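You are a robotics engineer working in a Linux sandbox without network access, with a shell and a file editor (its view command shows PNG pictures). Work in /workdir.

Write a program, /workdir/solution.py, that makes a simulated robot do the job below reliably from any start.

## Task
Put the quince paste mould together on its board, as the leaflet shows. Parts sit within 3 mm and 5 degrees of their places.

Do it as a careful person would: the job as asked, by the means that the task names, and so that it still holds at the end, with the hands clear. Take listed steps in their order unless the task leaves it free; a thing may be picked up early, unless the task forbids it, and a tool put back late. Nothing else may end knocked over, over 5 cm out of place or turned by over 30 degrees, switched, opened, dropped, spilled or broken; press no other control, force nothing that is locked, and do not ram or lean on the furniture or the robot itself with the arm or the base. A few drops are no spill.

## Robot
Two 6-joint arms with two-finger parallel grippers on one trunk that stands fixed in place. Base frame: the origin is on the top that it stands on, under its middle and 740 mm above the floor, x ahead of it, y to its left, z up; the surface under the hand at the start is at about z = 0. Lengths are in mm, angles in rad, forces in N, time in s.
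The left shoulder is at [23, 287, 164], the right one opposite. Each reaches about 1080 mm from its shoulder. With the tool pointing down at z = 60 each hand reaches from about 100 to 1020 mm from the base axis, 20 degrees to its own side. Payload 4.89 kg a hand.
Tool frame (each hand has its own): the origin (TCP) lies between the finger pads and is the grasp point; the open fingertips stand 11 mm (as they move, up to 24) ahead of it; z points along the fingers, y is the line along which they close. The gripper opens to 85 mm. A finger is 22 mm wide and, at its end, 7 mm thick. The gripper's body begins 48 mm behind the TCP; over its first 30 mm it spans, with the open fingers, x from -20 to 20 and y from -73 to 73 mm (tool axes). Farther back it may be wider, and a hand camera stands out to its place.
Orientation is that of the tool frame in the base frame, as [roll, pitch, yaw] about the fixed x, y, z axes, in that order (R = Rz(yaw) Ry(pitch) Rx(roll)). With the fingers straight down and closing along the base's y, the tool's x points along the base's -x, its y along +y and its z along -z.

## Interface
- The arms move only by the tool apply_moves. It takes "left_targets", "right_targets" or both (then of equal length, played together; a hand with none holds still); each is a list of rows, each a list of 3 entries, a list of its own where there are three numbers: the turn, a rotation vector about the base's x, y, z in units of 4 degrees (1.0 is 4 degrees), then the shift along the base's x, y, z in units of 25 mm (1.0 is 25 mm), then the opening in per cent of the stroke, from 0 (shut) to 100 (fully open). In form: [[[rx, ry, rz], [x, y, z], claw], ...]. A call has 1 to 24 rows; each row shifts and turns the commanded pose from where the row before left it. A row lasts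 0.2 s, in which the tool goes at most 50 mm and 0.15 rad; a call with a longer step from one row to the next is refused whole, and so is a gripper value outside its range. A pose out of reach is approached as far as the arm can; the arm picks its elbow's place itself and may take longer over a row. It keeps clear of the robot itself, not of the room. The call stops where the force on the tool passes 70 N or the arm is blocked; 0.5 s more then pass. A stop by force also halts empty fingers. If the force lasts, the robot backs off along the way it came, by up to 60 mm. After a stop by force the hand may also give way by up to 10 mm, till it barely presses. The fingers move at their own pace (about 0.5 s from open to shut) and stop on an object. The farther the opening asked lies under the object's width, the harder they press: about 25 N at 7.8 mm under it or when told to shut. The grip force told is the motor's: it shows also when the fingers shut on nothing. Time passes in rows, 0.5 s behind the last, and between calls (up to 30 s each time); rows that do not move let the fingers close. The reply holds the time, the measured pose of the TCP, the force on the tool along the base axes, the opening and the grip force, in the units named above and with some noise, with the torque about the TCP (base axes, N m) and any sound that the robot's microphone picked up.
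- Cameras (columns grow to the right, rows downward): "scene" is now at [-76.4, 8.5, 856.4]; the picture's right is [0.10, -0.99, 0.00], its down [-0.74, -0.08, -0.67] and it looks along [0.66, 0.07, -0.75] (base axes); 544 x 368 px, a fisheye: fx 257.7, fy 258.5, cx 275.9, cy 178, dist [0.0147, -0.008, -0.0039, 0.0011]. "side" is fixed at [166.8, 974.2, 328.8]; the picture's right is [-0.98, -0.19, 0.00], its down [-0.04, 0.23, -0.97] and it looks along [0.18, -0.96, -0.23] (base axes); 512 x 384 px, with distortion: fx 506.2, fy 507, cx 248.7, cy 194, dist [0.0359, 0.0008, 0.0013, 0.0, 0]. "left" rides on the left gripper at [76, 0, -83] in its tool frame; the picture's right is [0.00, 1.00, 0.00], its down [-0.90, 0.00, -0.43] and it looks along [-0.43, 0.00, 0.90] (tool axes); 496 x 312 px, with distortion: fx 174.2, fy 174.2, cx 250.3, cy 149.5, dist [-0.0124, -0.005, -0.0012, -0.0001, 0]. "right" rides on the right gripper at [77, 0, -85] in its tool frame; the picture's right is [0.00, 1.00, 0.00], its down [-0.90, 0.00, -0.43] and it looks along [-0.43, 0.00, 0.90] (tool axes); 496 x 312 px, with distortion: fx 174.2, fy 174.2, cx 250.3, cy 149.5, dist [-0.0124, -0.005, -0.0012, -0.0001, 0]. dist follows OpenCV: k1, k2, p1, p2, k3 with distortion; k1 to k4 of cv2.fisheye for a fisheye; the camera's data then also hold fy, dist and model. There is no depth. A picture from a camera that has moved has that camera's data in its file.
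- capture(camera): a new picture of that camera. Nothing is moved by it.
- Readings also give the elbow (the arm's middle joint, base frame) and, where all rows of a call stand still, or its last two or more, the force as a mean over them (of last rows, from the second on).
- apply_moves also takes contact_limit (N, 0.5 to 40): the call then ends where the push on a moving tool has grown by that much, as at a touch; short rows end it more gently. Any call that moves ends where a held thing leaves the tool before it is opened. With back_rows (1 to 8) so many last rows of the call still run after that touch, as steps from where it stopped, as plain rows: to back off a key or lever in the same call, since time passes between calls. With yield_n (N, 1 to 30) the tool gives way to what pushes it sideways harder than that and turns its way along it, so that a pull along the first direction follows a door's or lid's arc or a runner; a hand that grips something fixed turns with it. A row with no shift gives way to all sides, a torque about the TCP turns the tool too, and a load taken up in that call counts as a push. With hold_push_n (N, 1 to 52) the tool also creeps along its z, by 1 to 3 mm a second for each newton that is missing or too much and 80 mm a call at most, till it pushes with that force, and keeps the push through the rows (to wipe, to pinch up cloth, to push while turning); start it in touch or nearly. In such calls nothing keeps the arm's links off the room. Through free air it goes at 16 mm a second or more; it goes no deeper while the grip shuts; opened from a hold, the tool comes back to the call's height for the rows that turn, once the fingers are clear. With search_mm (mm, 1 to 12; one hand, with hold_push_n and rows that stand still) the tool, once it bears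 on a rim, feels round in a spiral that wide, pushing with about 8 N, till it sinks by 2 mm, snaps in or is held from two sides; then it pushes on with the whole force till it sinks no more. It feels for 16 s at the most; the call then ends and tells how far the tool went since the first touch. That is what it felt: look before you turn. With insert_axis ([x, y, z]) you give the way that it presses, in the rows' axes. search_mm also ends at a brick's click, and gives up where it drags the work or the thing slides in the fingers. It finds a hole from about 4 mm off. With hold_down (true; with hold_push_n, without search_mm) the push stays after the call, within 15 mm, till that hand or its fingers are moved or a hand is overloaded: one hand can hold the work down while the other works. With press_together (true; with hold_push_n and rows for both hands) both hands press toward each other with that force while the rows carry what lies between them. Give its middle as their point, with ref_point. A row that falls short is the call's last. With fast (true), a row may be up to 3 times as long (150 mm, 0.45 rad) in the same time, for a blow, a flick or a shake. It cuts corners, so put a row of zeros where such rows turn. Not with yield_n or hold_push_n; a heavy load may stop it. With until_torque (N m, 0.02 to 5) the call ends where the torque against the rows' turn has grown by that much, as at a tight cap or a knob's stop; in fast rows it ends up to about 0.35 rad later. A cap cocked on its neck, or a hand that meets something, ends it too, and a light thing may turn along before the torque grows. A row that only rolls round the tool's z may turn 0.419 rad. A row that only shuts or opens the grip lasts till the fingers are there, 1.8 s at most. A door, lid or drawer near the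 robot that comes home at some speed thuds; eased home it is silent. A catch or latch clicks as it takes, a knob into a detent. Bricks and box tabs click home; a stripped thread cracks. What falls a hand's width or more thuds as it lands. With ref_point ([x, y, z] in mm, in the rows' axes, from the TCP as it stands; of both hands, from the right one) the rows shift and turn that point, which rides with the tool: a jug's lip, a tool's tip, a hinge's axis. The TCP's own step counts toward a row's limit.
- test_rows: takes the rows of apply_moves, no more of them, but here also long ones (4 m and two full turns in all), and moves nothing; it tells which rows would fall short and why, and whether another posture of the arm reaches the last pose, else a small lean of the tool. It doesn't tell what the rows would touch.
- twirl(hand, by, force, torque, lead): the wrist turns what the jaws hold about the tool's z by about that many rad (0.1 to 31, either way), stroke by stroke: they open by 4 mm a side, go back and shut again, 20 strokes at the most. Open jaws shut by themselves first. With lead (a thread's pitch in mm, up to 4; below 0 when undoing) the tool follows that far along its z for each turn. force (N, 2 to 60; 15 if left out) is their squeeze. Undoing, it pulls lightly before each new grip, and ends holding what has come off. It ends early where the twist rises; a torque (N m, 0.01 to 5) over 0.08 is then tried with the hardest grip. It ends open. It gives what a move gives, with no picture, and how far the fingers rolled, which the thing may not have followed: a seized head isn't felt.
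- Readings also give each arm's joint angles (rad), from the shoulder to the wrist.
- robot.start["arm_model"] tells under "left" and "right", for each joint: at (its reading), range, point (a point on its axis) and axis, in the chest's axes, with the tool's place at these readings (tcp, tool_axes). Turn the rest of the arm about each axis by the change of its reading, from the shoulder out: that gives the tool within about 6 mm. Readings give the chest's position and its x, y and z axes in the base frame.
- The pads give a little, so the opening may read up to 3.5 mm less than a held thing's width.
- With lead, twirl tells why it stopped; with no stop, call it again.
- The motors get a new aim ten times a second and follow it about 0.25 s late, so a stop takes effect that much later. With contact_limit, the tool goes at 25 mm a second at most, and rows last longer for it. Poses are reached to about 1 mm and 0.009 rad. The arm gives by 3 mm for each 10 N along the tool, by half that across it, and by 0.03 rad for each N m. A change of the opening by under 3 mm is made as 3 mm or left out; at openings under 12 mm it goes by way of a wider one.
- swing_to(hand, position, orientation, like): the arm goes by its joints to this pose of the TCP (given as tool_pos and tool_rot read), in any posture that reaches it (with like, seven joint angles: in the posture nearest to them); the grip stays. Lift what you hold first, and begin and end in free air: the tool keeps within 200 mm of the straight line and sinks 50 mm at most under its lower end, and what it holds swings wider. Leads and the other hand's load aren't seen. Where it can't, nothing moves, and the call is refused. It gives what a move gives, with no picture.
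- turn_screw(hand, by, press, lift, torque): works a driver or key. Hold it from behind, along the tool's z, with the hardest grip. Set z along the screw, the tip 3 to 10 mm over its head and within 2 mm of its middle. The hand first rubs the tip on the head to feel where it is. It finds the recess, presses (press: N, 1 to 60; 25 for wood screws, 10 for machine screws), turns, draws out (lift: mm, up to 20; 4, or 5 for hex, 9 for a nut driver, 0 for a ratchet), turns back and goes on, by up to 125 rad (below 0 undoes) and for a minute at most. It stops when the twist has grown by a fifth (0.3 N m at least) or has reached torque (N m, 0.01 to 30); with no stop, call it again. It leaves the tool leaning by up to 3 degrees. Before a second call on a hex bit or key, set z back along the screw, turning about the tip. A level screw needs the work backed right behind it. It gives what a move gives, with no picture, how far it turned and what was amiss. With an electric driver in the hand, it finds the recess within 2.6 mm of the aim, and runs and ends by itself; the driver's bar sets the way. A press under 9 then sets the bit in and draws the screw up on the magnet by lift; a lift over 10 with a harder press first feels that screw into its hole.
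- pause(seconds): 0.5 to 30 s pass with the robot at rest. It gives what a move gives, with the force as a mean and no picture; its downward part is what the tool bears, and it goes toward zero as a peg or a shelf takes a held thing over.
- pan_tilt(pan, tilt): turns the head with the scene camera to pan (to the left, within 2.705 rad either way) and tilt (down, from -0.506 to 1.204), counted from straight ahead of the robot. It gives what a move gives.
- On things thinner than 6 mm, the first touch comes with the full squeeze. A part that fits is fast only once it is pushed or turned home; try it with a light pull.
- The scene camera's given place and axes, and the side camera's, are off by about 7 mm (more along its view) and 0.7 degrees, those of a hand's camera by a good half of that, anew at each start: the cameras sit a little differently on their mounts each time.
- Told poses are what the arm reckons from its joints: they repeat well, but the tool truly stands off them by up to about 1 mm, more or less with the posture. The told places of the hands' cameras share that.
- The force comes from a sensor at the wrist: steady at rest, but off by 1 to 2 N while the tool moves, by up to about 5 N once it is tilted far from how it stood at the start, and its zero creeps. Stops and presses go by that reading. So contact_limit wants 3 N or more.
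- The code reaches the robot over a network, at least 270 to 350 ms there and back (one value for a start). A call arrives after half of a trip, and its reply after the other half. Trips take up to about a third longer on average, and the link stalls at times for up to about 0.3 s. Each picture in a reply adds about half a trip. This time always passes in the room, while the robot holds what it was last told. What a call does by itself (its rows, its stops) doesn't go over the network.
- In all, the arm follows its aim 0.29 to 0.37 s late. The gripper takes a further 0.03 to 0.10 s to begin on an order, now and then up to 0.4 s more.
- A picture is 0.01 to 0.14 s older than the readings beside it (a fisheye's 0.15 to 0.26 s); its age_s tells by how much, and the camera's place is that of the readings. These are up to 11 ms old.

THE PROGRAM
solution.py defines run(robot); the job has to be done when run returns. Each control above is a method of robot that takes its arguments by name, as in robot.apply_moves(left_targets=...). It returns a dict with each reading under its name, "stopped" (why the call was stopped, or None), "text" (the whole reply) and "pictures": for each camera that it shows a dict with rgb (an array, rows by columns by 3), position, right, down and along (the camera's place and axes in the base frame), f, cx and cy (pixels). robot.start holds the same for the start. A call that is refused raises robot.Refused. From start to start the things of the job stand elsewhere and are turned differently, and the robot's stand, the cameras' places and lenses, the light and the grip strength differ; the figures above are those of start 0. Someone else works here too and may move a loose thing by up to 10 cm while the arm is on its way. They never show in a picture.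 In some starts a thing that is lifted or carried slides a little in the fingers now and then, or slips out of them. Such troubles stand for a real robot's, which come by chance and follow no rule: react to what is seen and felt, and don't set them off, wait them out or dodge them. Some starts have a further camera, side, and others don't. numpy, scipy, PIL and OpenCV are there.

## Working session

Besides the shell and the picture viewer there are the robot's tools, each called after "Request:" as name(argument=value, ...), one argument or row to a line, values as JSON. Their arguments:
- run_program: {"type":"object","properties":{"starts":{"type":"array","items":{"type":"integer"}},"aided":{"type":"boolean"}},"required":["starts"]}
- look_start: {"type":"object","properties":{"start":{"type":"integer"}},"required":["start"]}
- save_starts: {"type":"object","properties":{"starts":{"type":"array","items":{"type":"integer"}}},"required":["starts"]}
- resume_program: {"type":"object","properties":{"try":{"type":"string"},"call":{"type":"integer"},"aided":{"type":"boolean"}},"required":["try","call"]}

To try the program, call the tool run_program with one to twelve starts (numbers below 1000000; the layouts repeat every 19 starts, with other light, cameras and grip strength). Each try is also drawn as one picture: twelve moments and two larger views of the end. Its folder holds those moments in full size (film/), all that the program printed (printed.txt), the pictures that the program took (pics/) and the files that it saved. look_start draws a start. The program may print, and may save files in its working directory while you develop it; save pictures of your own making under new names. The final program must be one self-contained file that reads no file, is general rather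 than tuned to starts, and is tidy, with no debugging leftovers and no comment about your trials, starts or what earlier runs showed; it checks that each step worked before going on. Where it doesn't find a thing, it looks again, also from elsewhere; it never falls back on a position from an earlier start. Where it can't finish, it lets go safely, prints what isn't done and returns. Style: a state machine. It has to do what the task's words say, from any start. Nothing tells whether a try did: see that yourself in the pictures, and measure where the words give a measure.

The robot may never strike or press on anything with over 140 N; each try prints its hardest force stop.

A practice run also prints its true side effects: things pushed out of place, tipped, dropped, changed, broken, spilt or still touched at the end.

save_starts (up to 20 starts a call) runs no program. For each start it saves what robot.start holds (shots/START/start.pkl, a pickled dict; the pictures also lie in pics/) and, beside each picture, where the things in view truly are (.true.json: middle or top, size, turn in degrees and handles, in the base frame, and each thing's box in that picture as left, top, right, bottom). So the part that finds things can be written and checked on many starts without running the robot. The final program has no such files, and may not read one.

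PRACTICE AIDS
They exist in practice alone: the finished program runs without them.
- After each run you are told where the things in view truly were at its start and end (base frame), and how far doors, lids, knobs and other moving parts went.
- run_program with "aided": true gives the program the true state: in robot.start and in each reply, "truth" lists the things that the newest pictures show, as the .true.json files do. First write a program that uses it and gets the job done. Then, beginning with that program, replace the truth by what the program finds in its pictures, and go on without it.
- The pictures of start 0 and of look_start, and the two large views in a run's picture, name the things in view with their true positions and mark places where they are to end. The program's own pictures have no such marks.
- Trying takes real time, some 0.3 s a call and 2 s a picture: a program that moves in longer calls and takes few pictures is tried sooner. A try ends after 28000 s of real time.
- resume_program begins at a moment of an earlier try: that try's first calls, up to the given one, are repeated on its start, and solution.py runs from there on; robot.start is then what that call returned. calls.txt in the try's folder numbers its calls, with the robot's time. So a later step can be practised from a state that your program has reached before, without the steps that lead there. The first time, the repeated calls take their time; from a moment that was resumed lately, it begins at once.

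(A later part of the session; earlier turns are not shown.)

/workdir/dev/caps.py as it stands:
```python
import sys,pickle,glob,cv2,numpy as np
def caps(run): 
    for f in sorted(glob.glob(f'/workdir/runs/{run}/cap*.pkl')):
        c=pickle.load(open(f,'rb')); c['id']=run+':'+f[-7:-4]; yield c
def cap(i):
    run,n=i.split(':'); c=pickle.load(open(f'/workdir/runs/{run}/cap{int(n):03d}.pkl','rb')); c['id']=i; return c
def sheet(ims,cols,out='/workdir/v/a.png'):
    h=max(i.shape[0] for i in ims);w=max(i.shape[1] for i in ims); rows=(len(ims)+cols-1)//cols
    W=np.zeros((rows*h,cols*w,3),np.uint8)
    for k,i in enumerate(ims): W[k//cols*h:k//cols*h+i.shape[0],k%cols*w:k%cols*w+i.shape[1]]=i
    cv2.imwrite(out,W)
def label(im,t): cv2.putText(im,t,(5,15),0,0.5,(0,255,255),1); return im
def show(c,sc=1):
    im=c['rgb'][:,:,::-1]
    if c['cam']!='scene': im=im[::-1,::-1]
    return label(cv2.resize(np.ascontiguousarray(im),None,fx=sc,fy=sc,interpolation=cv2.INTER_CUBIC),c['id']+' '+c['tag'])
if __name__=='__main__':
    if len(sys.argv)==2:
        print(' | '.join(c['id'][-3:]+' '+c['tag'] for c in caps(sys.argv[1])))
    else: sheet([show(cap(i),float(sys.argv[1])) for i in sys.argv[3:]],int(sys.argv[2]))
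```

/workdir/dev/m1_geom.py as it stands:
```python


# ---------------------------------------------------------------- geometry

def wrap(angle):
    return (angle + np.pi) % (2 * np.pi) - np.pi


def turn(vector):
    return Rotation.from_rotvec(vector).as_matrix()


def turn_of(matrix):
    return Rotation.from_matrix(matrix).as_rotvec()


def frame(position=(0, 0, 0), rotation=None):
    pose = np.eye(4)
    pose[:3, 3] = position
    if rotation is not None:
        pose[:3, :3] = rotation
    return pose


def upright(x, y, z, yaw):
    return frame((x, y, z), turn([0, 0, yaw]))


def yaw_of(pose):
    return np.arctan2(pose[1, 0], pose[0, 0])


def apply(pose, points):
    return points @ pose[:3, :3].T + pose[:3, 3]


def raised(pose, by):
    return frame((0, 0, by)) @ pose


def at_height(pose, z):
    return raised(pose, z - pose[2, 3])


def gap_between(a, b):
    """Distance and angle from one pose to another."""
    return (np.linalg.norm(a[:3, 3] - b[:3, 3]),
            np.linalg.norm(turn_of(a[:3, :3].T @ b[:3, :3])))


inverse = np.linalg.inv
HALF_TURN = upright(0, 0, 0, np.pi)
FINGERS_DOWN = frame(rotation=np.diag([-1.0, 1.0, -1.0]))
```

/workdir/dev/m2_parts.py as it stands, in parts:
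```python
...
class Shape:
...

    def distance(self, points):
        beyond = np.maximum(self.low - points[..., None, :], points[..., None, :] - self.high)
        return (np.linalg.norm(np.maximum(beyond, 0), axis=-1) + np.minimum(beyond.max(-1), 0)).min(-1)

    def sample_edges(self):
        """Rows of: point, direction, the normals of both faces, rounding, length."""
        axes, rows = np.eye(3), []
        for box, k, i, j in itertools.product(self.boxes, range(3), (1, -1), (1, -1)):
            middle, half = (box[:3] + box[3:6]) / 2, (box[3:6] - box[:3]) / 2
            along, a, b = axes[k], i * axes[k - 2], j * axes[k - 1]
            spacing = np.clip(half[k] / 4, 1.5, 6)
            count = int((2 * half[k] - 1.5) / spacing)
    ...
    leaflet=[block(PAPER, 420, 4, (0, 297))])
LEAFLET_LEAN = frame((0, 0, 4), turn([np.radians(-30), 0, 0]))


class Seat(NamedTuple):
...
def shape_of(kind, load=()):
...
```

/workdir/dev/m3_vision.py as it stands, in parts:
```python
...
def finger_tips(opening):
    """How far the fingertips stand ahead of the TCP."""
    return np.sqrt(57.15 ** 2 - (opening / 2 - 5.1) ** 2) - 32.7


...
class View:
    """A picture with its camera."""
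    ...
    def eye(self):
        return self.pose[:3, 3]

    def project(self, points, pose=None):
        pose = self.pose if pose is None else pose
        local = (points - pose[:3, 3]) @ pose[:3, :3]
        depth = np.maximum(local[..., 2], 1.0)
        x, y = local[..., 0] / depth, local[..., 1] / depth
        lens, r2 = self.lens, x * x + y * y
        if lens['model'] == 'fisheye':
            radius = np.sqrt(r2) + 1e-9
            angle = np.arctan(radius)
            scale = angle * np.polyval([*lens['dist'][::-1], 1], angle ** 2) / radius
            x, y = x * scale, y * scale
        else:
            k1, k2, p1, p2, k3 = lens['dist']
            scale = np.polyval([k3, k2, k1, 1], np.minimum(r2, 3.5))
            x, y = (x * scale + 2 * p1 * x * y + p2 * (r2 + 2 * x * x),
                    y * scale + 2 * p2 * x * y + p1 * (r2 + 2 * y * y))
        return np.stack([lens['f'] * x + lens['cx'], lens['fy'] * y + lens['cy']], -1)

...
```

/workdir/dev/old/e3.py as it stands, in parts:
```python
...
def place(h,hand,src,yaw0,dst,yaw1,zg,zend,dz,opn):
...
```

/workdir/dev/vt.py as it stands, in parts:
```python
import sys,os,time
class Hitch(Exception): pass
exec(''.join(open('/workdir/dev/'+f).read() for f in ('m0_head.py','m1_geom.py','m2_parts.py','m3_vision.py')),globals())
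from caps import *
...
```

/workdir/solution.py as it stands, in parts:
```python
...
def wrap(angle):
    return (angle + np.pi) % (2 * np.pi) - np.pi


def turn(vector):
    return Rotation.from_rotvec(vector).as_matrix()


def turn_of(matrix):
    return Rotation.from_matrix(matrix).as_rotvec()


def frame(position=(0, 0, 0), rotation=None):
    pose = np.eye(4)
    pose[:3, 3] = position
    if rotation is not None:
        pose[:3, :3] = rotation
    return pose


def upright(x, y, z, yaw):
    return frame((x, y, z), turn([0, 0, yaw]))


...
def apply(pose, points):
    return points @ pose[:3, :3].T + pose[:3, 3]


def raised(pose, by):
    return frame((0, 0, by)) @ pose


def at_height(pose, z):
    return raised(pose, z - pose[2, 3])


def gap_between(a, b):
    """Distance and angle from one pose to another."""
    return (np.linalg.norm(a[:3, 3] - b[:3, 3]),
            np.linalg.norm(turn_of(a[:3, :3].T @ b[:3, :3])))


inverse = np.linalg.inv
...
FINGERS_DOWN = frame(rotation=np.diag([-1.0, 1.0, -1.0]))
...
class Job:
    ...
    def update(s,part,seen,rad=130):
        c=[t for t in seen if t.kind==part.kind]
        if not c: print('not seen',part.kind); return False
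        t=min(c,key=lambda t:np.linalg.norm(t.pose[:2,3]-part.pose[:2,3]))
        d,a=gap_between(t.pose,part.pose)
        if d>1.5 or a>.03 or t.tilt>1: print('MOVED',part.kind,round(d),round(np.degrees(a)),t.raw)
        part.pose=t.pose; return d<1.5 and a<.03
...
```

```bash
cd /workdir/dev; cp m4_arm.py old/m4_v1.py; cp m5_plan.py old/m5_v1.py; cp ../solution.py old/aided_solution.py
python3 - <<'E'
s=open('m3_vision.py').read()
s=s.replace("return np.stack([lens['f'] * x + lens['cx'], lens['fy'] * y + lens['cy']], -1)","return np.stack([lens['f'] * x + lens['cx'], lens['fy'] * y + lens['cy']], -1) - 0.5")
open('m3_vision.py','w').write(s)
s=open('m2_parts.py').read()
s+='''
    def distance(self, points):
        """How far the points are from the thing; exact only near it."""
        local = apply(inverse(self.pose), points)
        if self.kind == 'leaflet':
            local[..., 1] -= np.clip(local[..., 1], 0, LEAFLET_PROP)
        distance = (np.abs(local - self.shape.middle) - self.shape.size / 2).max(-1)
        near = distance < 25
        distance[near] = self.shape.distance(local[near])
        return distance
'''
s=s.replace("turn([np.radians(-30), 0, 0]))\n","turn([np.radians(-30), 0, 0]))\nLEAFLET_PROP = 150\n")
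open('m2_parts.py','w').write(s)
s=open('vt.py').read()
s=s.replace("class Hitch(Exception): pass\n","")
open('vt.py','w').write(s)
E
cat > m0_head.py <<'E'
"""Puts the quince paste mould together: two sides, three walls, two tie bars and the lid.

The head camera finds the things; the hand cameras measure them by fitting their shapes to the
pictures. A state machine takes the parts to the board one by one and checks each in its place.
Lengths are in mm, angles in rad, forces in N; poses are 4 x 4 matrices in the base frame.
"""
import enum
import functools
import itertools
from dataclasses import dataclass
from typing import NamedTuple

import cv2
import numpy as np
from scipy.spatial import cKDTree
from scipy.spatial.transform import Rotation


class Hitch(Exception):
    """A step did not go as planned."""


class NoWay(Hitch):
    """A hand cannot get to where it is wanted; nothing has moved."""


class Slipped(Hitch):
    """The part has left the fingers."""
E
cat > m4_arm.py <<'E'


# ---------------------------------------------------------------- the arms

class Link:
    """Calls the robot and keeps its newest readings."""

    def __init__(self, robot):
        self.robot = robot
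        self.readings = dict(robot.start)

    def call(self, name, **arguments):
        try:
            reply = getattr(self.robot, name)(**arguments)
        except self.robot.Refused as refusal:
            raise Hitch(f'{name} was refused: {refusal}') from None
        self.readings.update(reply)
        return reply

    def picture(self, camera):
        return self.call('capture', camera=camera)['pictures'][camera]


class Arm:
    STROKE = 85.0
    MAX_ROWS = 24
    MAX_ROW_TURN = 0.145
    MAX_TWIST = np.radians(160)
    REACH = (175, 900)

    def __init__(self, link, name):
        self.link, self.name = link, name
        self.side = 1 if name == 'left' else -1
        model = link.readings['arm_model'][name]
        self.base = np.array(model['point'][0][:2])
        self.offset = abs((np.array(model['tcp']) - model['point'][0]) @ model['axis'][1])
        self.ready_pose = self.from_polar(0, 220, 520, 0)
        self.park_pose = self.from_polar(-self.side * np.radians(65), 200, 700, 0)
        self.opening = self.STROKE
        self.mount = np.eye(4)
        self.calibrated = False
        self.held_width = None
        self.hold = None

    def reading(self, name):
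        return self.link.readings[f'{self.name}_{name}']

    @property
    def pose(self):
        rotation = Rotation.from_euler('xyz', self.reading('tool_rot'))
        return frame(self.reading('tool_pos'), rotation.as_matrix())

    @property
    def parked(self):
        return gap_between(self.pose, self.park_pose)[0] < 10

    def view(self):
        picture = self.link.picture(self.name)
        self.check_hold()
        return View(picture, self.mount, self.pose, self.reading('width'))

    def polar(self, pose):
        """A pose as the arm's heading, its reach, the height and the wrist's twist."""
        x, y = pose[:2, 3] - self.base
        distance = max(np.hypot(x, y), self.offset + 1)
        heading = wrap(np.arctan2(y, x) + self.side * np.arcsin(self.offset / distance))
        (xx, xy), (yx, yy) = (pose @ FINGERS_DOWN)[:2, :2]
        return np.array([heading, np.sqrt(distance ** 2 - self.offset ** 2), pose[2, 3],
                         wrap(np.arctan2(yx - xy, xx + yy) - heading)])

    def from_polar(self, heading, reach, z, twist):
        return (upright(*self.base, z, heading) @ upright(reach, -self.side * self.offset, 0, twist)
                @ FINGERS_DOWN)

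    def in_range(self, pose):
        _, reach, _, twist = self.polar(pose)
        return self.REACH[0] < reach < self.REACH[1] and abs(twist) < self.MAX_TWIST

    def arc(self, *corners):
        """Poses past the corners that swing round the arm's base and never wind the wrist up."""
        path = []
        for start, end in zip(corners, corners[1:]):
            a, b = self.polar(start), self.polar(end)
            lean_a = turn_of((inverse(self.from_polar(*a)) @ start)[:3, :3])
            lean_b = turn_of((inverse(self.from_polar(*b)) @ end)[:3, :3])
            heading, reach, z, twist = b - a
            length = np.linalg.norm([heading * (max(a[1], b[1]) + 50), reach, z])
            angle = abs(heading + twist) + np.linalg.norm(lean_b - lean_a)
            count = int(np.ceil(max(length / 36, angle / 0.14) - 1e-3))
            path += [self.from_polar(*(a + (b - a) * share))
                     @ frame(rotation=turn(lean_a + (lean_b - lean_a) * share))
                     for share in np.linspace(0, 1, count + 1)[1:]]
        return path[:-1] + [corners[-1]]

    def row(self, start, end, share=1.0):
        rotation = np.degrees(turn_of(end[:3, :3] @ start[:3, :3].T)) / 4
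        shift = (end[:3, 3] - start[:3, 3]) / 25
        return [(rotation * share).tolist(), (shift * share).tolist(), 100 * self.opening / self.STROKE]

    def check_hold(self, stopped=None):
        if self.held_width is not None and (self.reading('width') < self.held_width - 3
                                            or 'left the tool' in (stopped or '')):
            self.held_width = None
            raise Slipped(f'the {self.name} hand has lost its part')

    def send(self, rows, **options):
        """Plays rows and returns why they were stopped, or None."""
        for first in range(0, len(rows), self.MAX_ROWS):
            targets = {f'{self.name}_targets': rows[first:first + self.MAX_ROWS]}
            stopped = self.link.call('apply_moves', **targets, **options)['stopped']
            self.check_hold(stopped)
            if stopped:
                return stopped
        return None

    def stay(self, rows=1, **options):
        return self.send([self.row(self.pose, self.pose)] * rows, **options)

    def play(self, path, step=45, **options):
        rows = []
        for start, end in zip([self.pose] + path, path):
            distance, angle = gap_between(start, end)
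            count = int(np.ceil(max(distance / step, angle / self.MAX_ROW_TURN, 1)))
            rows += [self.row(start, end, 1 / count)] * count
        return self.send(rows, **options)

    def go(self, path, step=45):
        """Moves through free air and makes sure that the hand has arrived."""
        for way in (path, path[-1:]):
            stopped = self.play(way, step)
            distance, angle = gap_between(self.pose, path[-1])
            if not stopped and distance < 2 and angle < 0.03:
                return
            if stopped or distance > 20 or angle > 0.2:
                break
        raise Hitch(stopped or f'the {self.name} hand fell short')

    def feel(self, goal, force):
        """Moves slowly to the goal; tells whether something was touched on the way."""
        return self.play([goal], step=5, contact_limit=force) is not None

    def press_down(self, force, **options):
        self.stay(3, hold_push_n=force, insert_axis=[0, 0, -1], **options)

    def open(self, opening):
        self.held_width = None
        self.opening = min(opening, self.STROKE)
        self.stay()

    def shut_on(self, width):
        self.open(0)
        if not -4 < self.reading('width') - width < 2.5:
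            self.open(width + 14)
            raise Hitch(f'the {self.name} hand has missed its part')
        self.held_width = self.reading('width')

    def reaches(self, path):
        picks = np.unique(np.linspace(0, len(path) - 1, self.MAX_ROWS).round().astype(int))
        poses = [self.pose] + [path[pick] for pick in picks]
        rows = [self.row(a, b) for a, b in zip(poses, poses[1:])]
        try:
            return 'every row is in reach' in self.link.call('test_rows', **{f'{self.name}_targets': rows})['text']
        except Hitch:
            return False
E
cat > m5_plan.py <<'E'


# ---------------------------------------------------------------- keeping clear

def shell(sections, spacing):
    """Points on a body given by its cross-sections: (z, x from, x to, y from, y to)."""
    sections, points = np.array(sections, float), []
    for a, b in zip(sections, sections[1:]):
        for z, x0, x1, y0, y1 in np.linspace(a, b, int(np.abs(b - a).max() / spacing) + 2):
            points += [(x, y, z) for x in np.linspace(x0, x1, int((x1 - x0) / spacing) + 2) for y in (y0, y1)]
            points += [(x, y, z) for y in np.linspace(y0, y1, int((y1 - y0) / spacing) + 2) for x in (x0, x1)]
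    return np.array(points)


@functools.lru_cache(maxsize=None)
def hand_shell(opening):
    """Points on the fingers, the gripper, its camera and the wrist, in the tool's frame."""
    half, tips = opening / 2, finger_tips(opening)
    flare = np.interp(opening, (0, 35, 85), (64, 70, 77))
    pad = shell([(tips, -11, 11, half, half + 7), (tips - 6, -11, 11, half, half + 14),
                 (tips - 39, -11, 11, half, half + 14)], 5)
    links = shell([(tips - 40, -19, 19, half, half + 14), (tips - 45, -19, 19, half, half + 33),
                   (tips - 89, -20, 20, 0, flare), (tips - 101, -20, 20, 0, flare)], 9)
    finger = np.vstack([pad, links])
    return np.vstack([finger, finger * (1, -1, 1),
                      shell([(-80, -58, 102, -24, 24), (-170, -58, 102, -40, 40)], 16),
                      shell([(-170, -45, 45, -45, 45), (-290, -45, 45, -45, 45)], 24)])


def part_shell(kind):
    shape = shape_of(kind)
    return np.vstack([shape.centres, shape.edges[:, :3]])


class Room:
    """Tells how far a hand and its load stay from the table, the things and the robot's own body."""
    POST_RADIUS = 60
    BASE_RADIUS, BASE_TOP = 76, 240
    SHOULDER_RADIUS, SHOULDER_OFFSET, SHOULDER_HEIGHT = 80, 138, 164
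    MARGIN = 20

    def __init__(self, arm, other, things):
        self.arm, self.other, self.things = arm, other, things
        self.other_hand = cKDTree(apply(other.pose, hand_shell(round(other.reading('width')))))

    def gaps(self, path, points):
        """The clearance at each pose of a path."""
        poses = np.array(path)
        cloud = points @ poses[:, :3, :3].transpose(0, 2, 1) + poses[:, None, :3, 3]
        gaps = [thing.distance(cloud) for thing in self.things]
        gaps += [cloud[..., 2] + 2, np.linalg.norm(cloud[..., :2], axis=-1) - self.POST_RADIUS]
        if not self.other.parked:
            gaps.append(self.other_hand.query(cloud, distance_upper_bound=self.MARGIN + 5)[0] - 3)
        for arm, tools in ((self.arm, path), (self.other, [self.other.pose])):
            gaps.append(np.maximum(np.linalg.norm(cloud[..., :2] - arm.base, axis=-1) - self.BASE_RADIUS,
                                   cloud[..., 2] - self.BASE_TOP))
            shoulders = [apply(upright(*arm.base, self.SHOULDER_HEIGHT, arm.polar(tool)[0]),
                               np.array([[0, -arm.side * self.SHOULDER_OFFSET, 0]])) for tool in tools]
            gaps.append(np.linalg.norm(cloud - shoulders, axis=-1) - self.SHOULDER_RADIUS)
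        return np.min([gap.min(1) for gap in gaps], axis=0)

    def ways(self, start, goal):
        """Paths from start to goal: the straight one, then higher ones and detours."""
        arm = self.arm
        yield arm.arc(start, goal)
        a, b = arm.polar(start), arm.polar(goal)
        low = max(a[2], b[2])
        levels = sorted({low, low + 40, max(low + 40, 280), max(low + 40, 400)})
        for level in levels:
            yield arm.arc(start, at_height(start, level), at_height(goal, level), goal)
        for level, heading, reach, twists in itertools.product(
                levels, ((a[0] + b[0]) / 2, a[0], b[0]), (300, 200, 450), ((a[3], b[3]), (b[3], b[3]), (a[3], a[3]))):
            detour = [arm.from_polar(heading, reach, level, twist) for twist in twists]
            yield arm.arc(start, raised(start, min(level - a[2], 100)), *detour,
                          raised(goal, min(level - b[2], 100)), goal)

    def route(self, start, goal, points):
        """The first of the ways that is clear and that the arm can follow."""
        arm = self.arm
        lead = arm.arc(arm.pose, start) if arm.parked else []
        ends = self.gaps([start, goal], points)
        if arm.in_range(goal) and ends[1] > 2:
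            clear = (path for path in self.ways(start, goal) if self.is_clear(path, points, (start, goal), ends))
            for path in itertools.islice(clear, 6):
                if arm.reaches(lead + path):
                    return lead + path
        raise NoWay(f'the {arm.name} hand has no clear way')

    def is_clear(self, path, points, ends, end_gaps):
        """Near its ends a path may be as tight as they are."""
        places = np.array(path)[:, :3, 3]
        needed = np.min([gap - 1.5 + np.linalg.norm(places - end[:3, 3], axis=1) / 6
                         for end, gap in zip(ends, end_gaps)], axis=0).clip(max=self.MARGIN)
        return all((self.gaps(path, points[::stride]) >= needed).all() for stride in (9, 1))


# ---------------------------------------------------------------- grips

GRIP_DEPTH = dict(side=34, wall=31, bar=22, lid=20)
HANDLE_WIDTH = 16


class Grip(NamedTuple):
    """A way to hold a part: the tool's pose in the part's frame."""
    tool: np.ndarray
    width: float
    depth: float
    from_top: bool
    cost: float

    @property
    def opening(self):
        return min(round(self.width) + 14, 85)

    def backed(self, tool):
        """Where the fingers are clear of the part."""
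        return tool @ frame((0, 0, -self.depth - 14))


@functools.lru_cache(maxsize=None)
def grips_on(kind):
    """Grips across each span that fits between the fingers, from all round the part."""
    shape, axes, grips = shape_of(kind), np.eye(3), []
    slides = [slide for slide in (0, 12, -12, 25, -25, 50, -50, 75, -75) if kind != 'lid' or abs(slide) < 15]
    for across, entry, way, flip in itertools.product(range(3), range(3), (1, -1), (1, -1)):
        from_top = (across, entry, way) == (1, 2, -1)
        width = HANDLE_WIDTH if kind == 'lid' else shape.size[across]
        if across == entry or width > 81 or (kind == 'lid' and not from_top):
            continue
        along = 3 - across - entry
        y, z = flip * axes[across], way * axes[entry]
        depth = min(GRIP_DEPTH[kind], shape.size[entry] - 2.2)
        for slide, pitch, shallow in itertools.product(slides, (0, 20, -20, 40, -40), (0, 1)):
            if abs(slide) > shape.size[along] / 2 - 12 or (shallow and depth < 10):
                continue
            reach = depth * (1 - 0.4 * shallow) - 11 * abs(np.sin(np.radians(pitch)))
            tips = shape.middle + slide * axes[along] + z * (reach - shape.size[entry] / 2)
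            tool = (frame(tips, np.c_[np.cross(y, z), y, z]) @ frame(rotation=turn([0, np.radians(pitch), 0]))
                    @ frame((0, 0, -finger_tips(width))))
            cost = abs(slide) / 20 + abs(pitch) / 10 + 2 * shallow + (width > 75) * 3
            grips.append(Grip(tool, width, depth / np.cos(np.radians(pitch)), from_top, cost))
    return sorted(grips, key=lambda grip: grip.cost)


def hands_fit(first, second):
    """Whether a second hand can take the part while the first holds it."""
    if np.linalg.norm(first.tool[:3, 2] - second.tool[:3, 2]) < 1:
        return False
    holding = cKDTree(apply(first.tool, np.vstack([hand_shell(round(first.width)), hand_shell(first.opening)])))
    taking = apply(second.tool, hand_shell(second.opening))
    return holding.query(taking, distance_upper_bound=10)[0].min() > 8


def symmetries(kind):
    """The turns about its middle that leave a part looking the same."""
    return box_turns(kind)[:dict(side=1, wall=4).get(kind, 2)]


def box_turns(kind):
    middle = frame(shape_of(kind).middle)
    return [middle @ np.diag([*signs, 1]) @ inverse(middle)
            for signs in ((1, 1, 1), (-1, -1, 1), (1, -1, -1), (-1, 1, -1))]
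E
```

```text
(no output)
```

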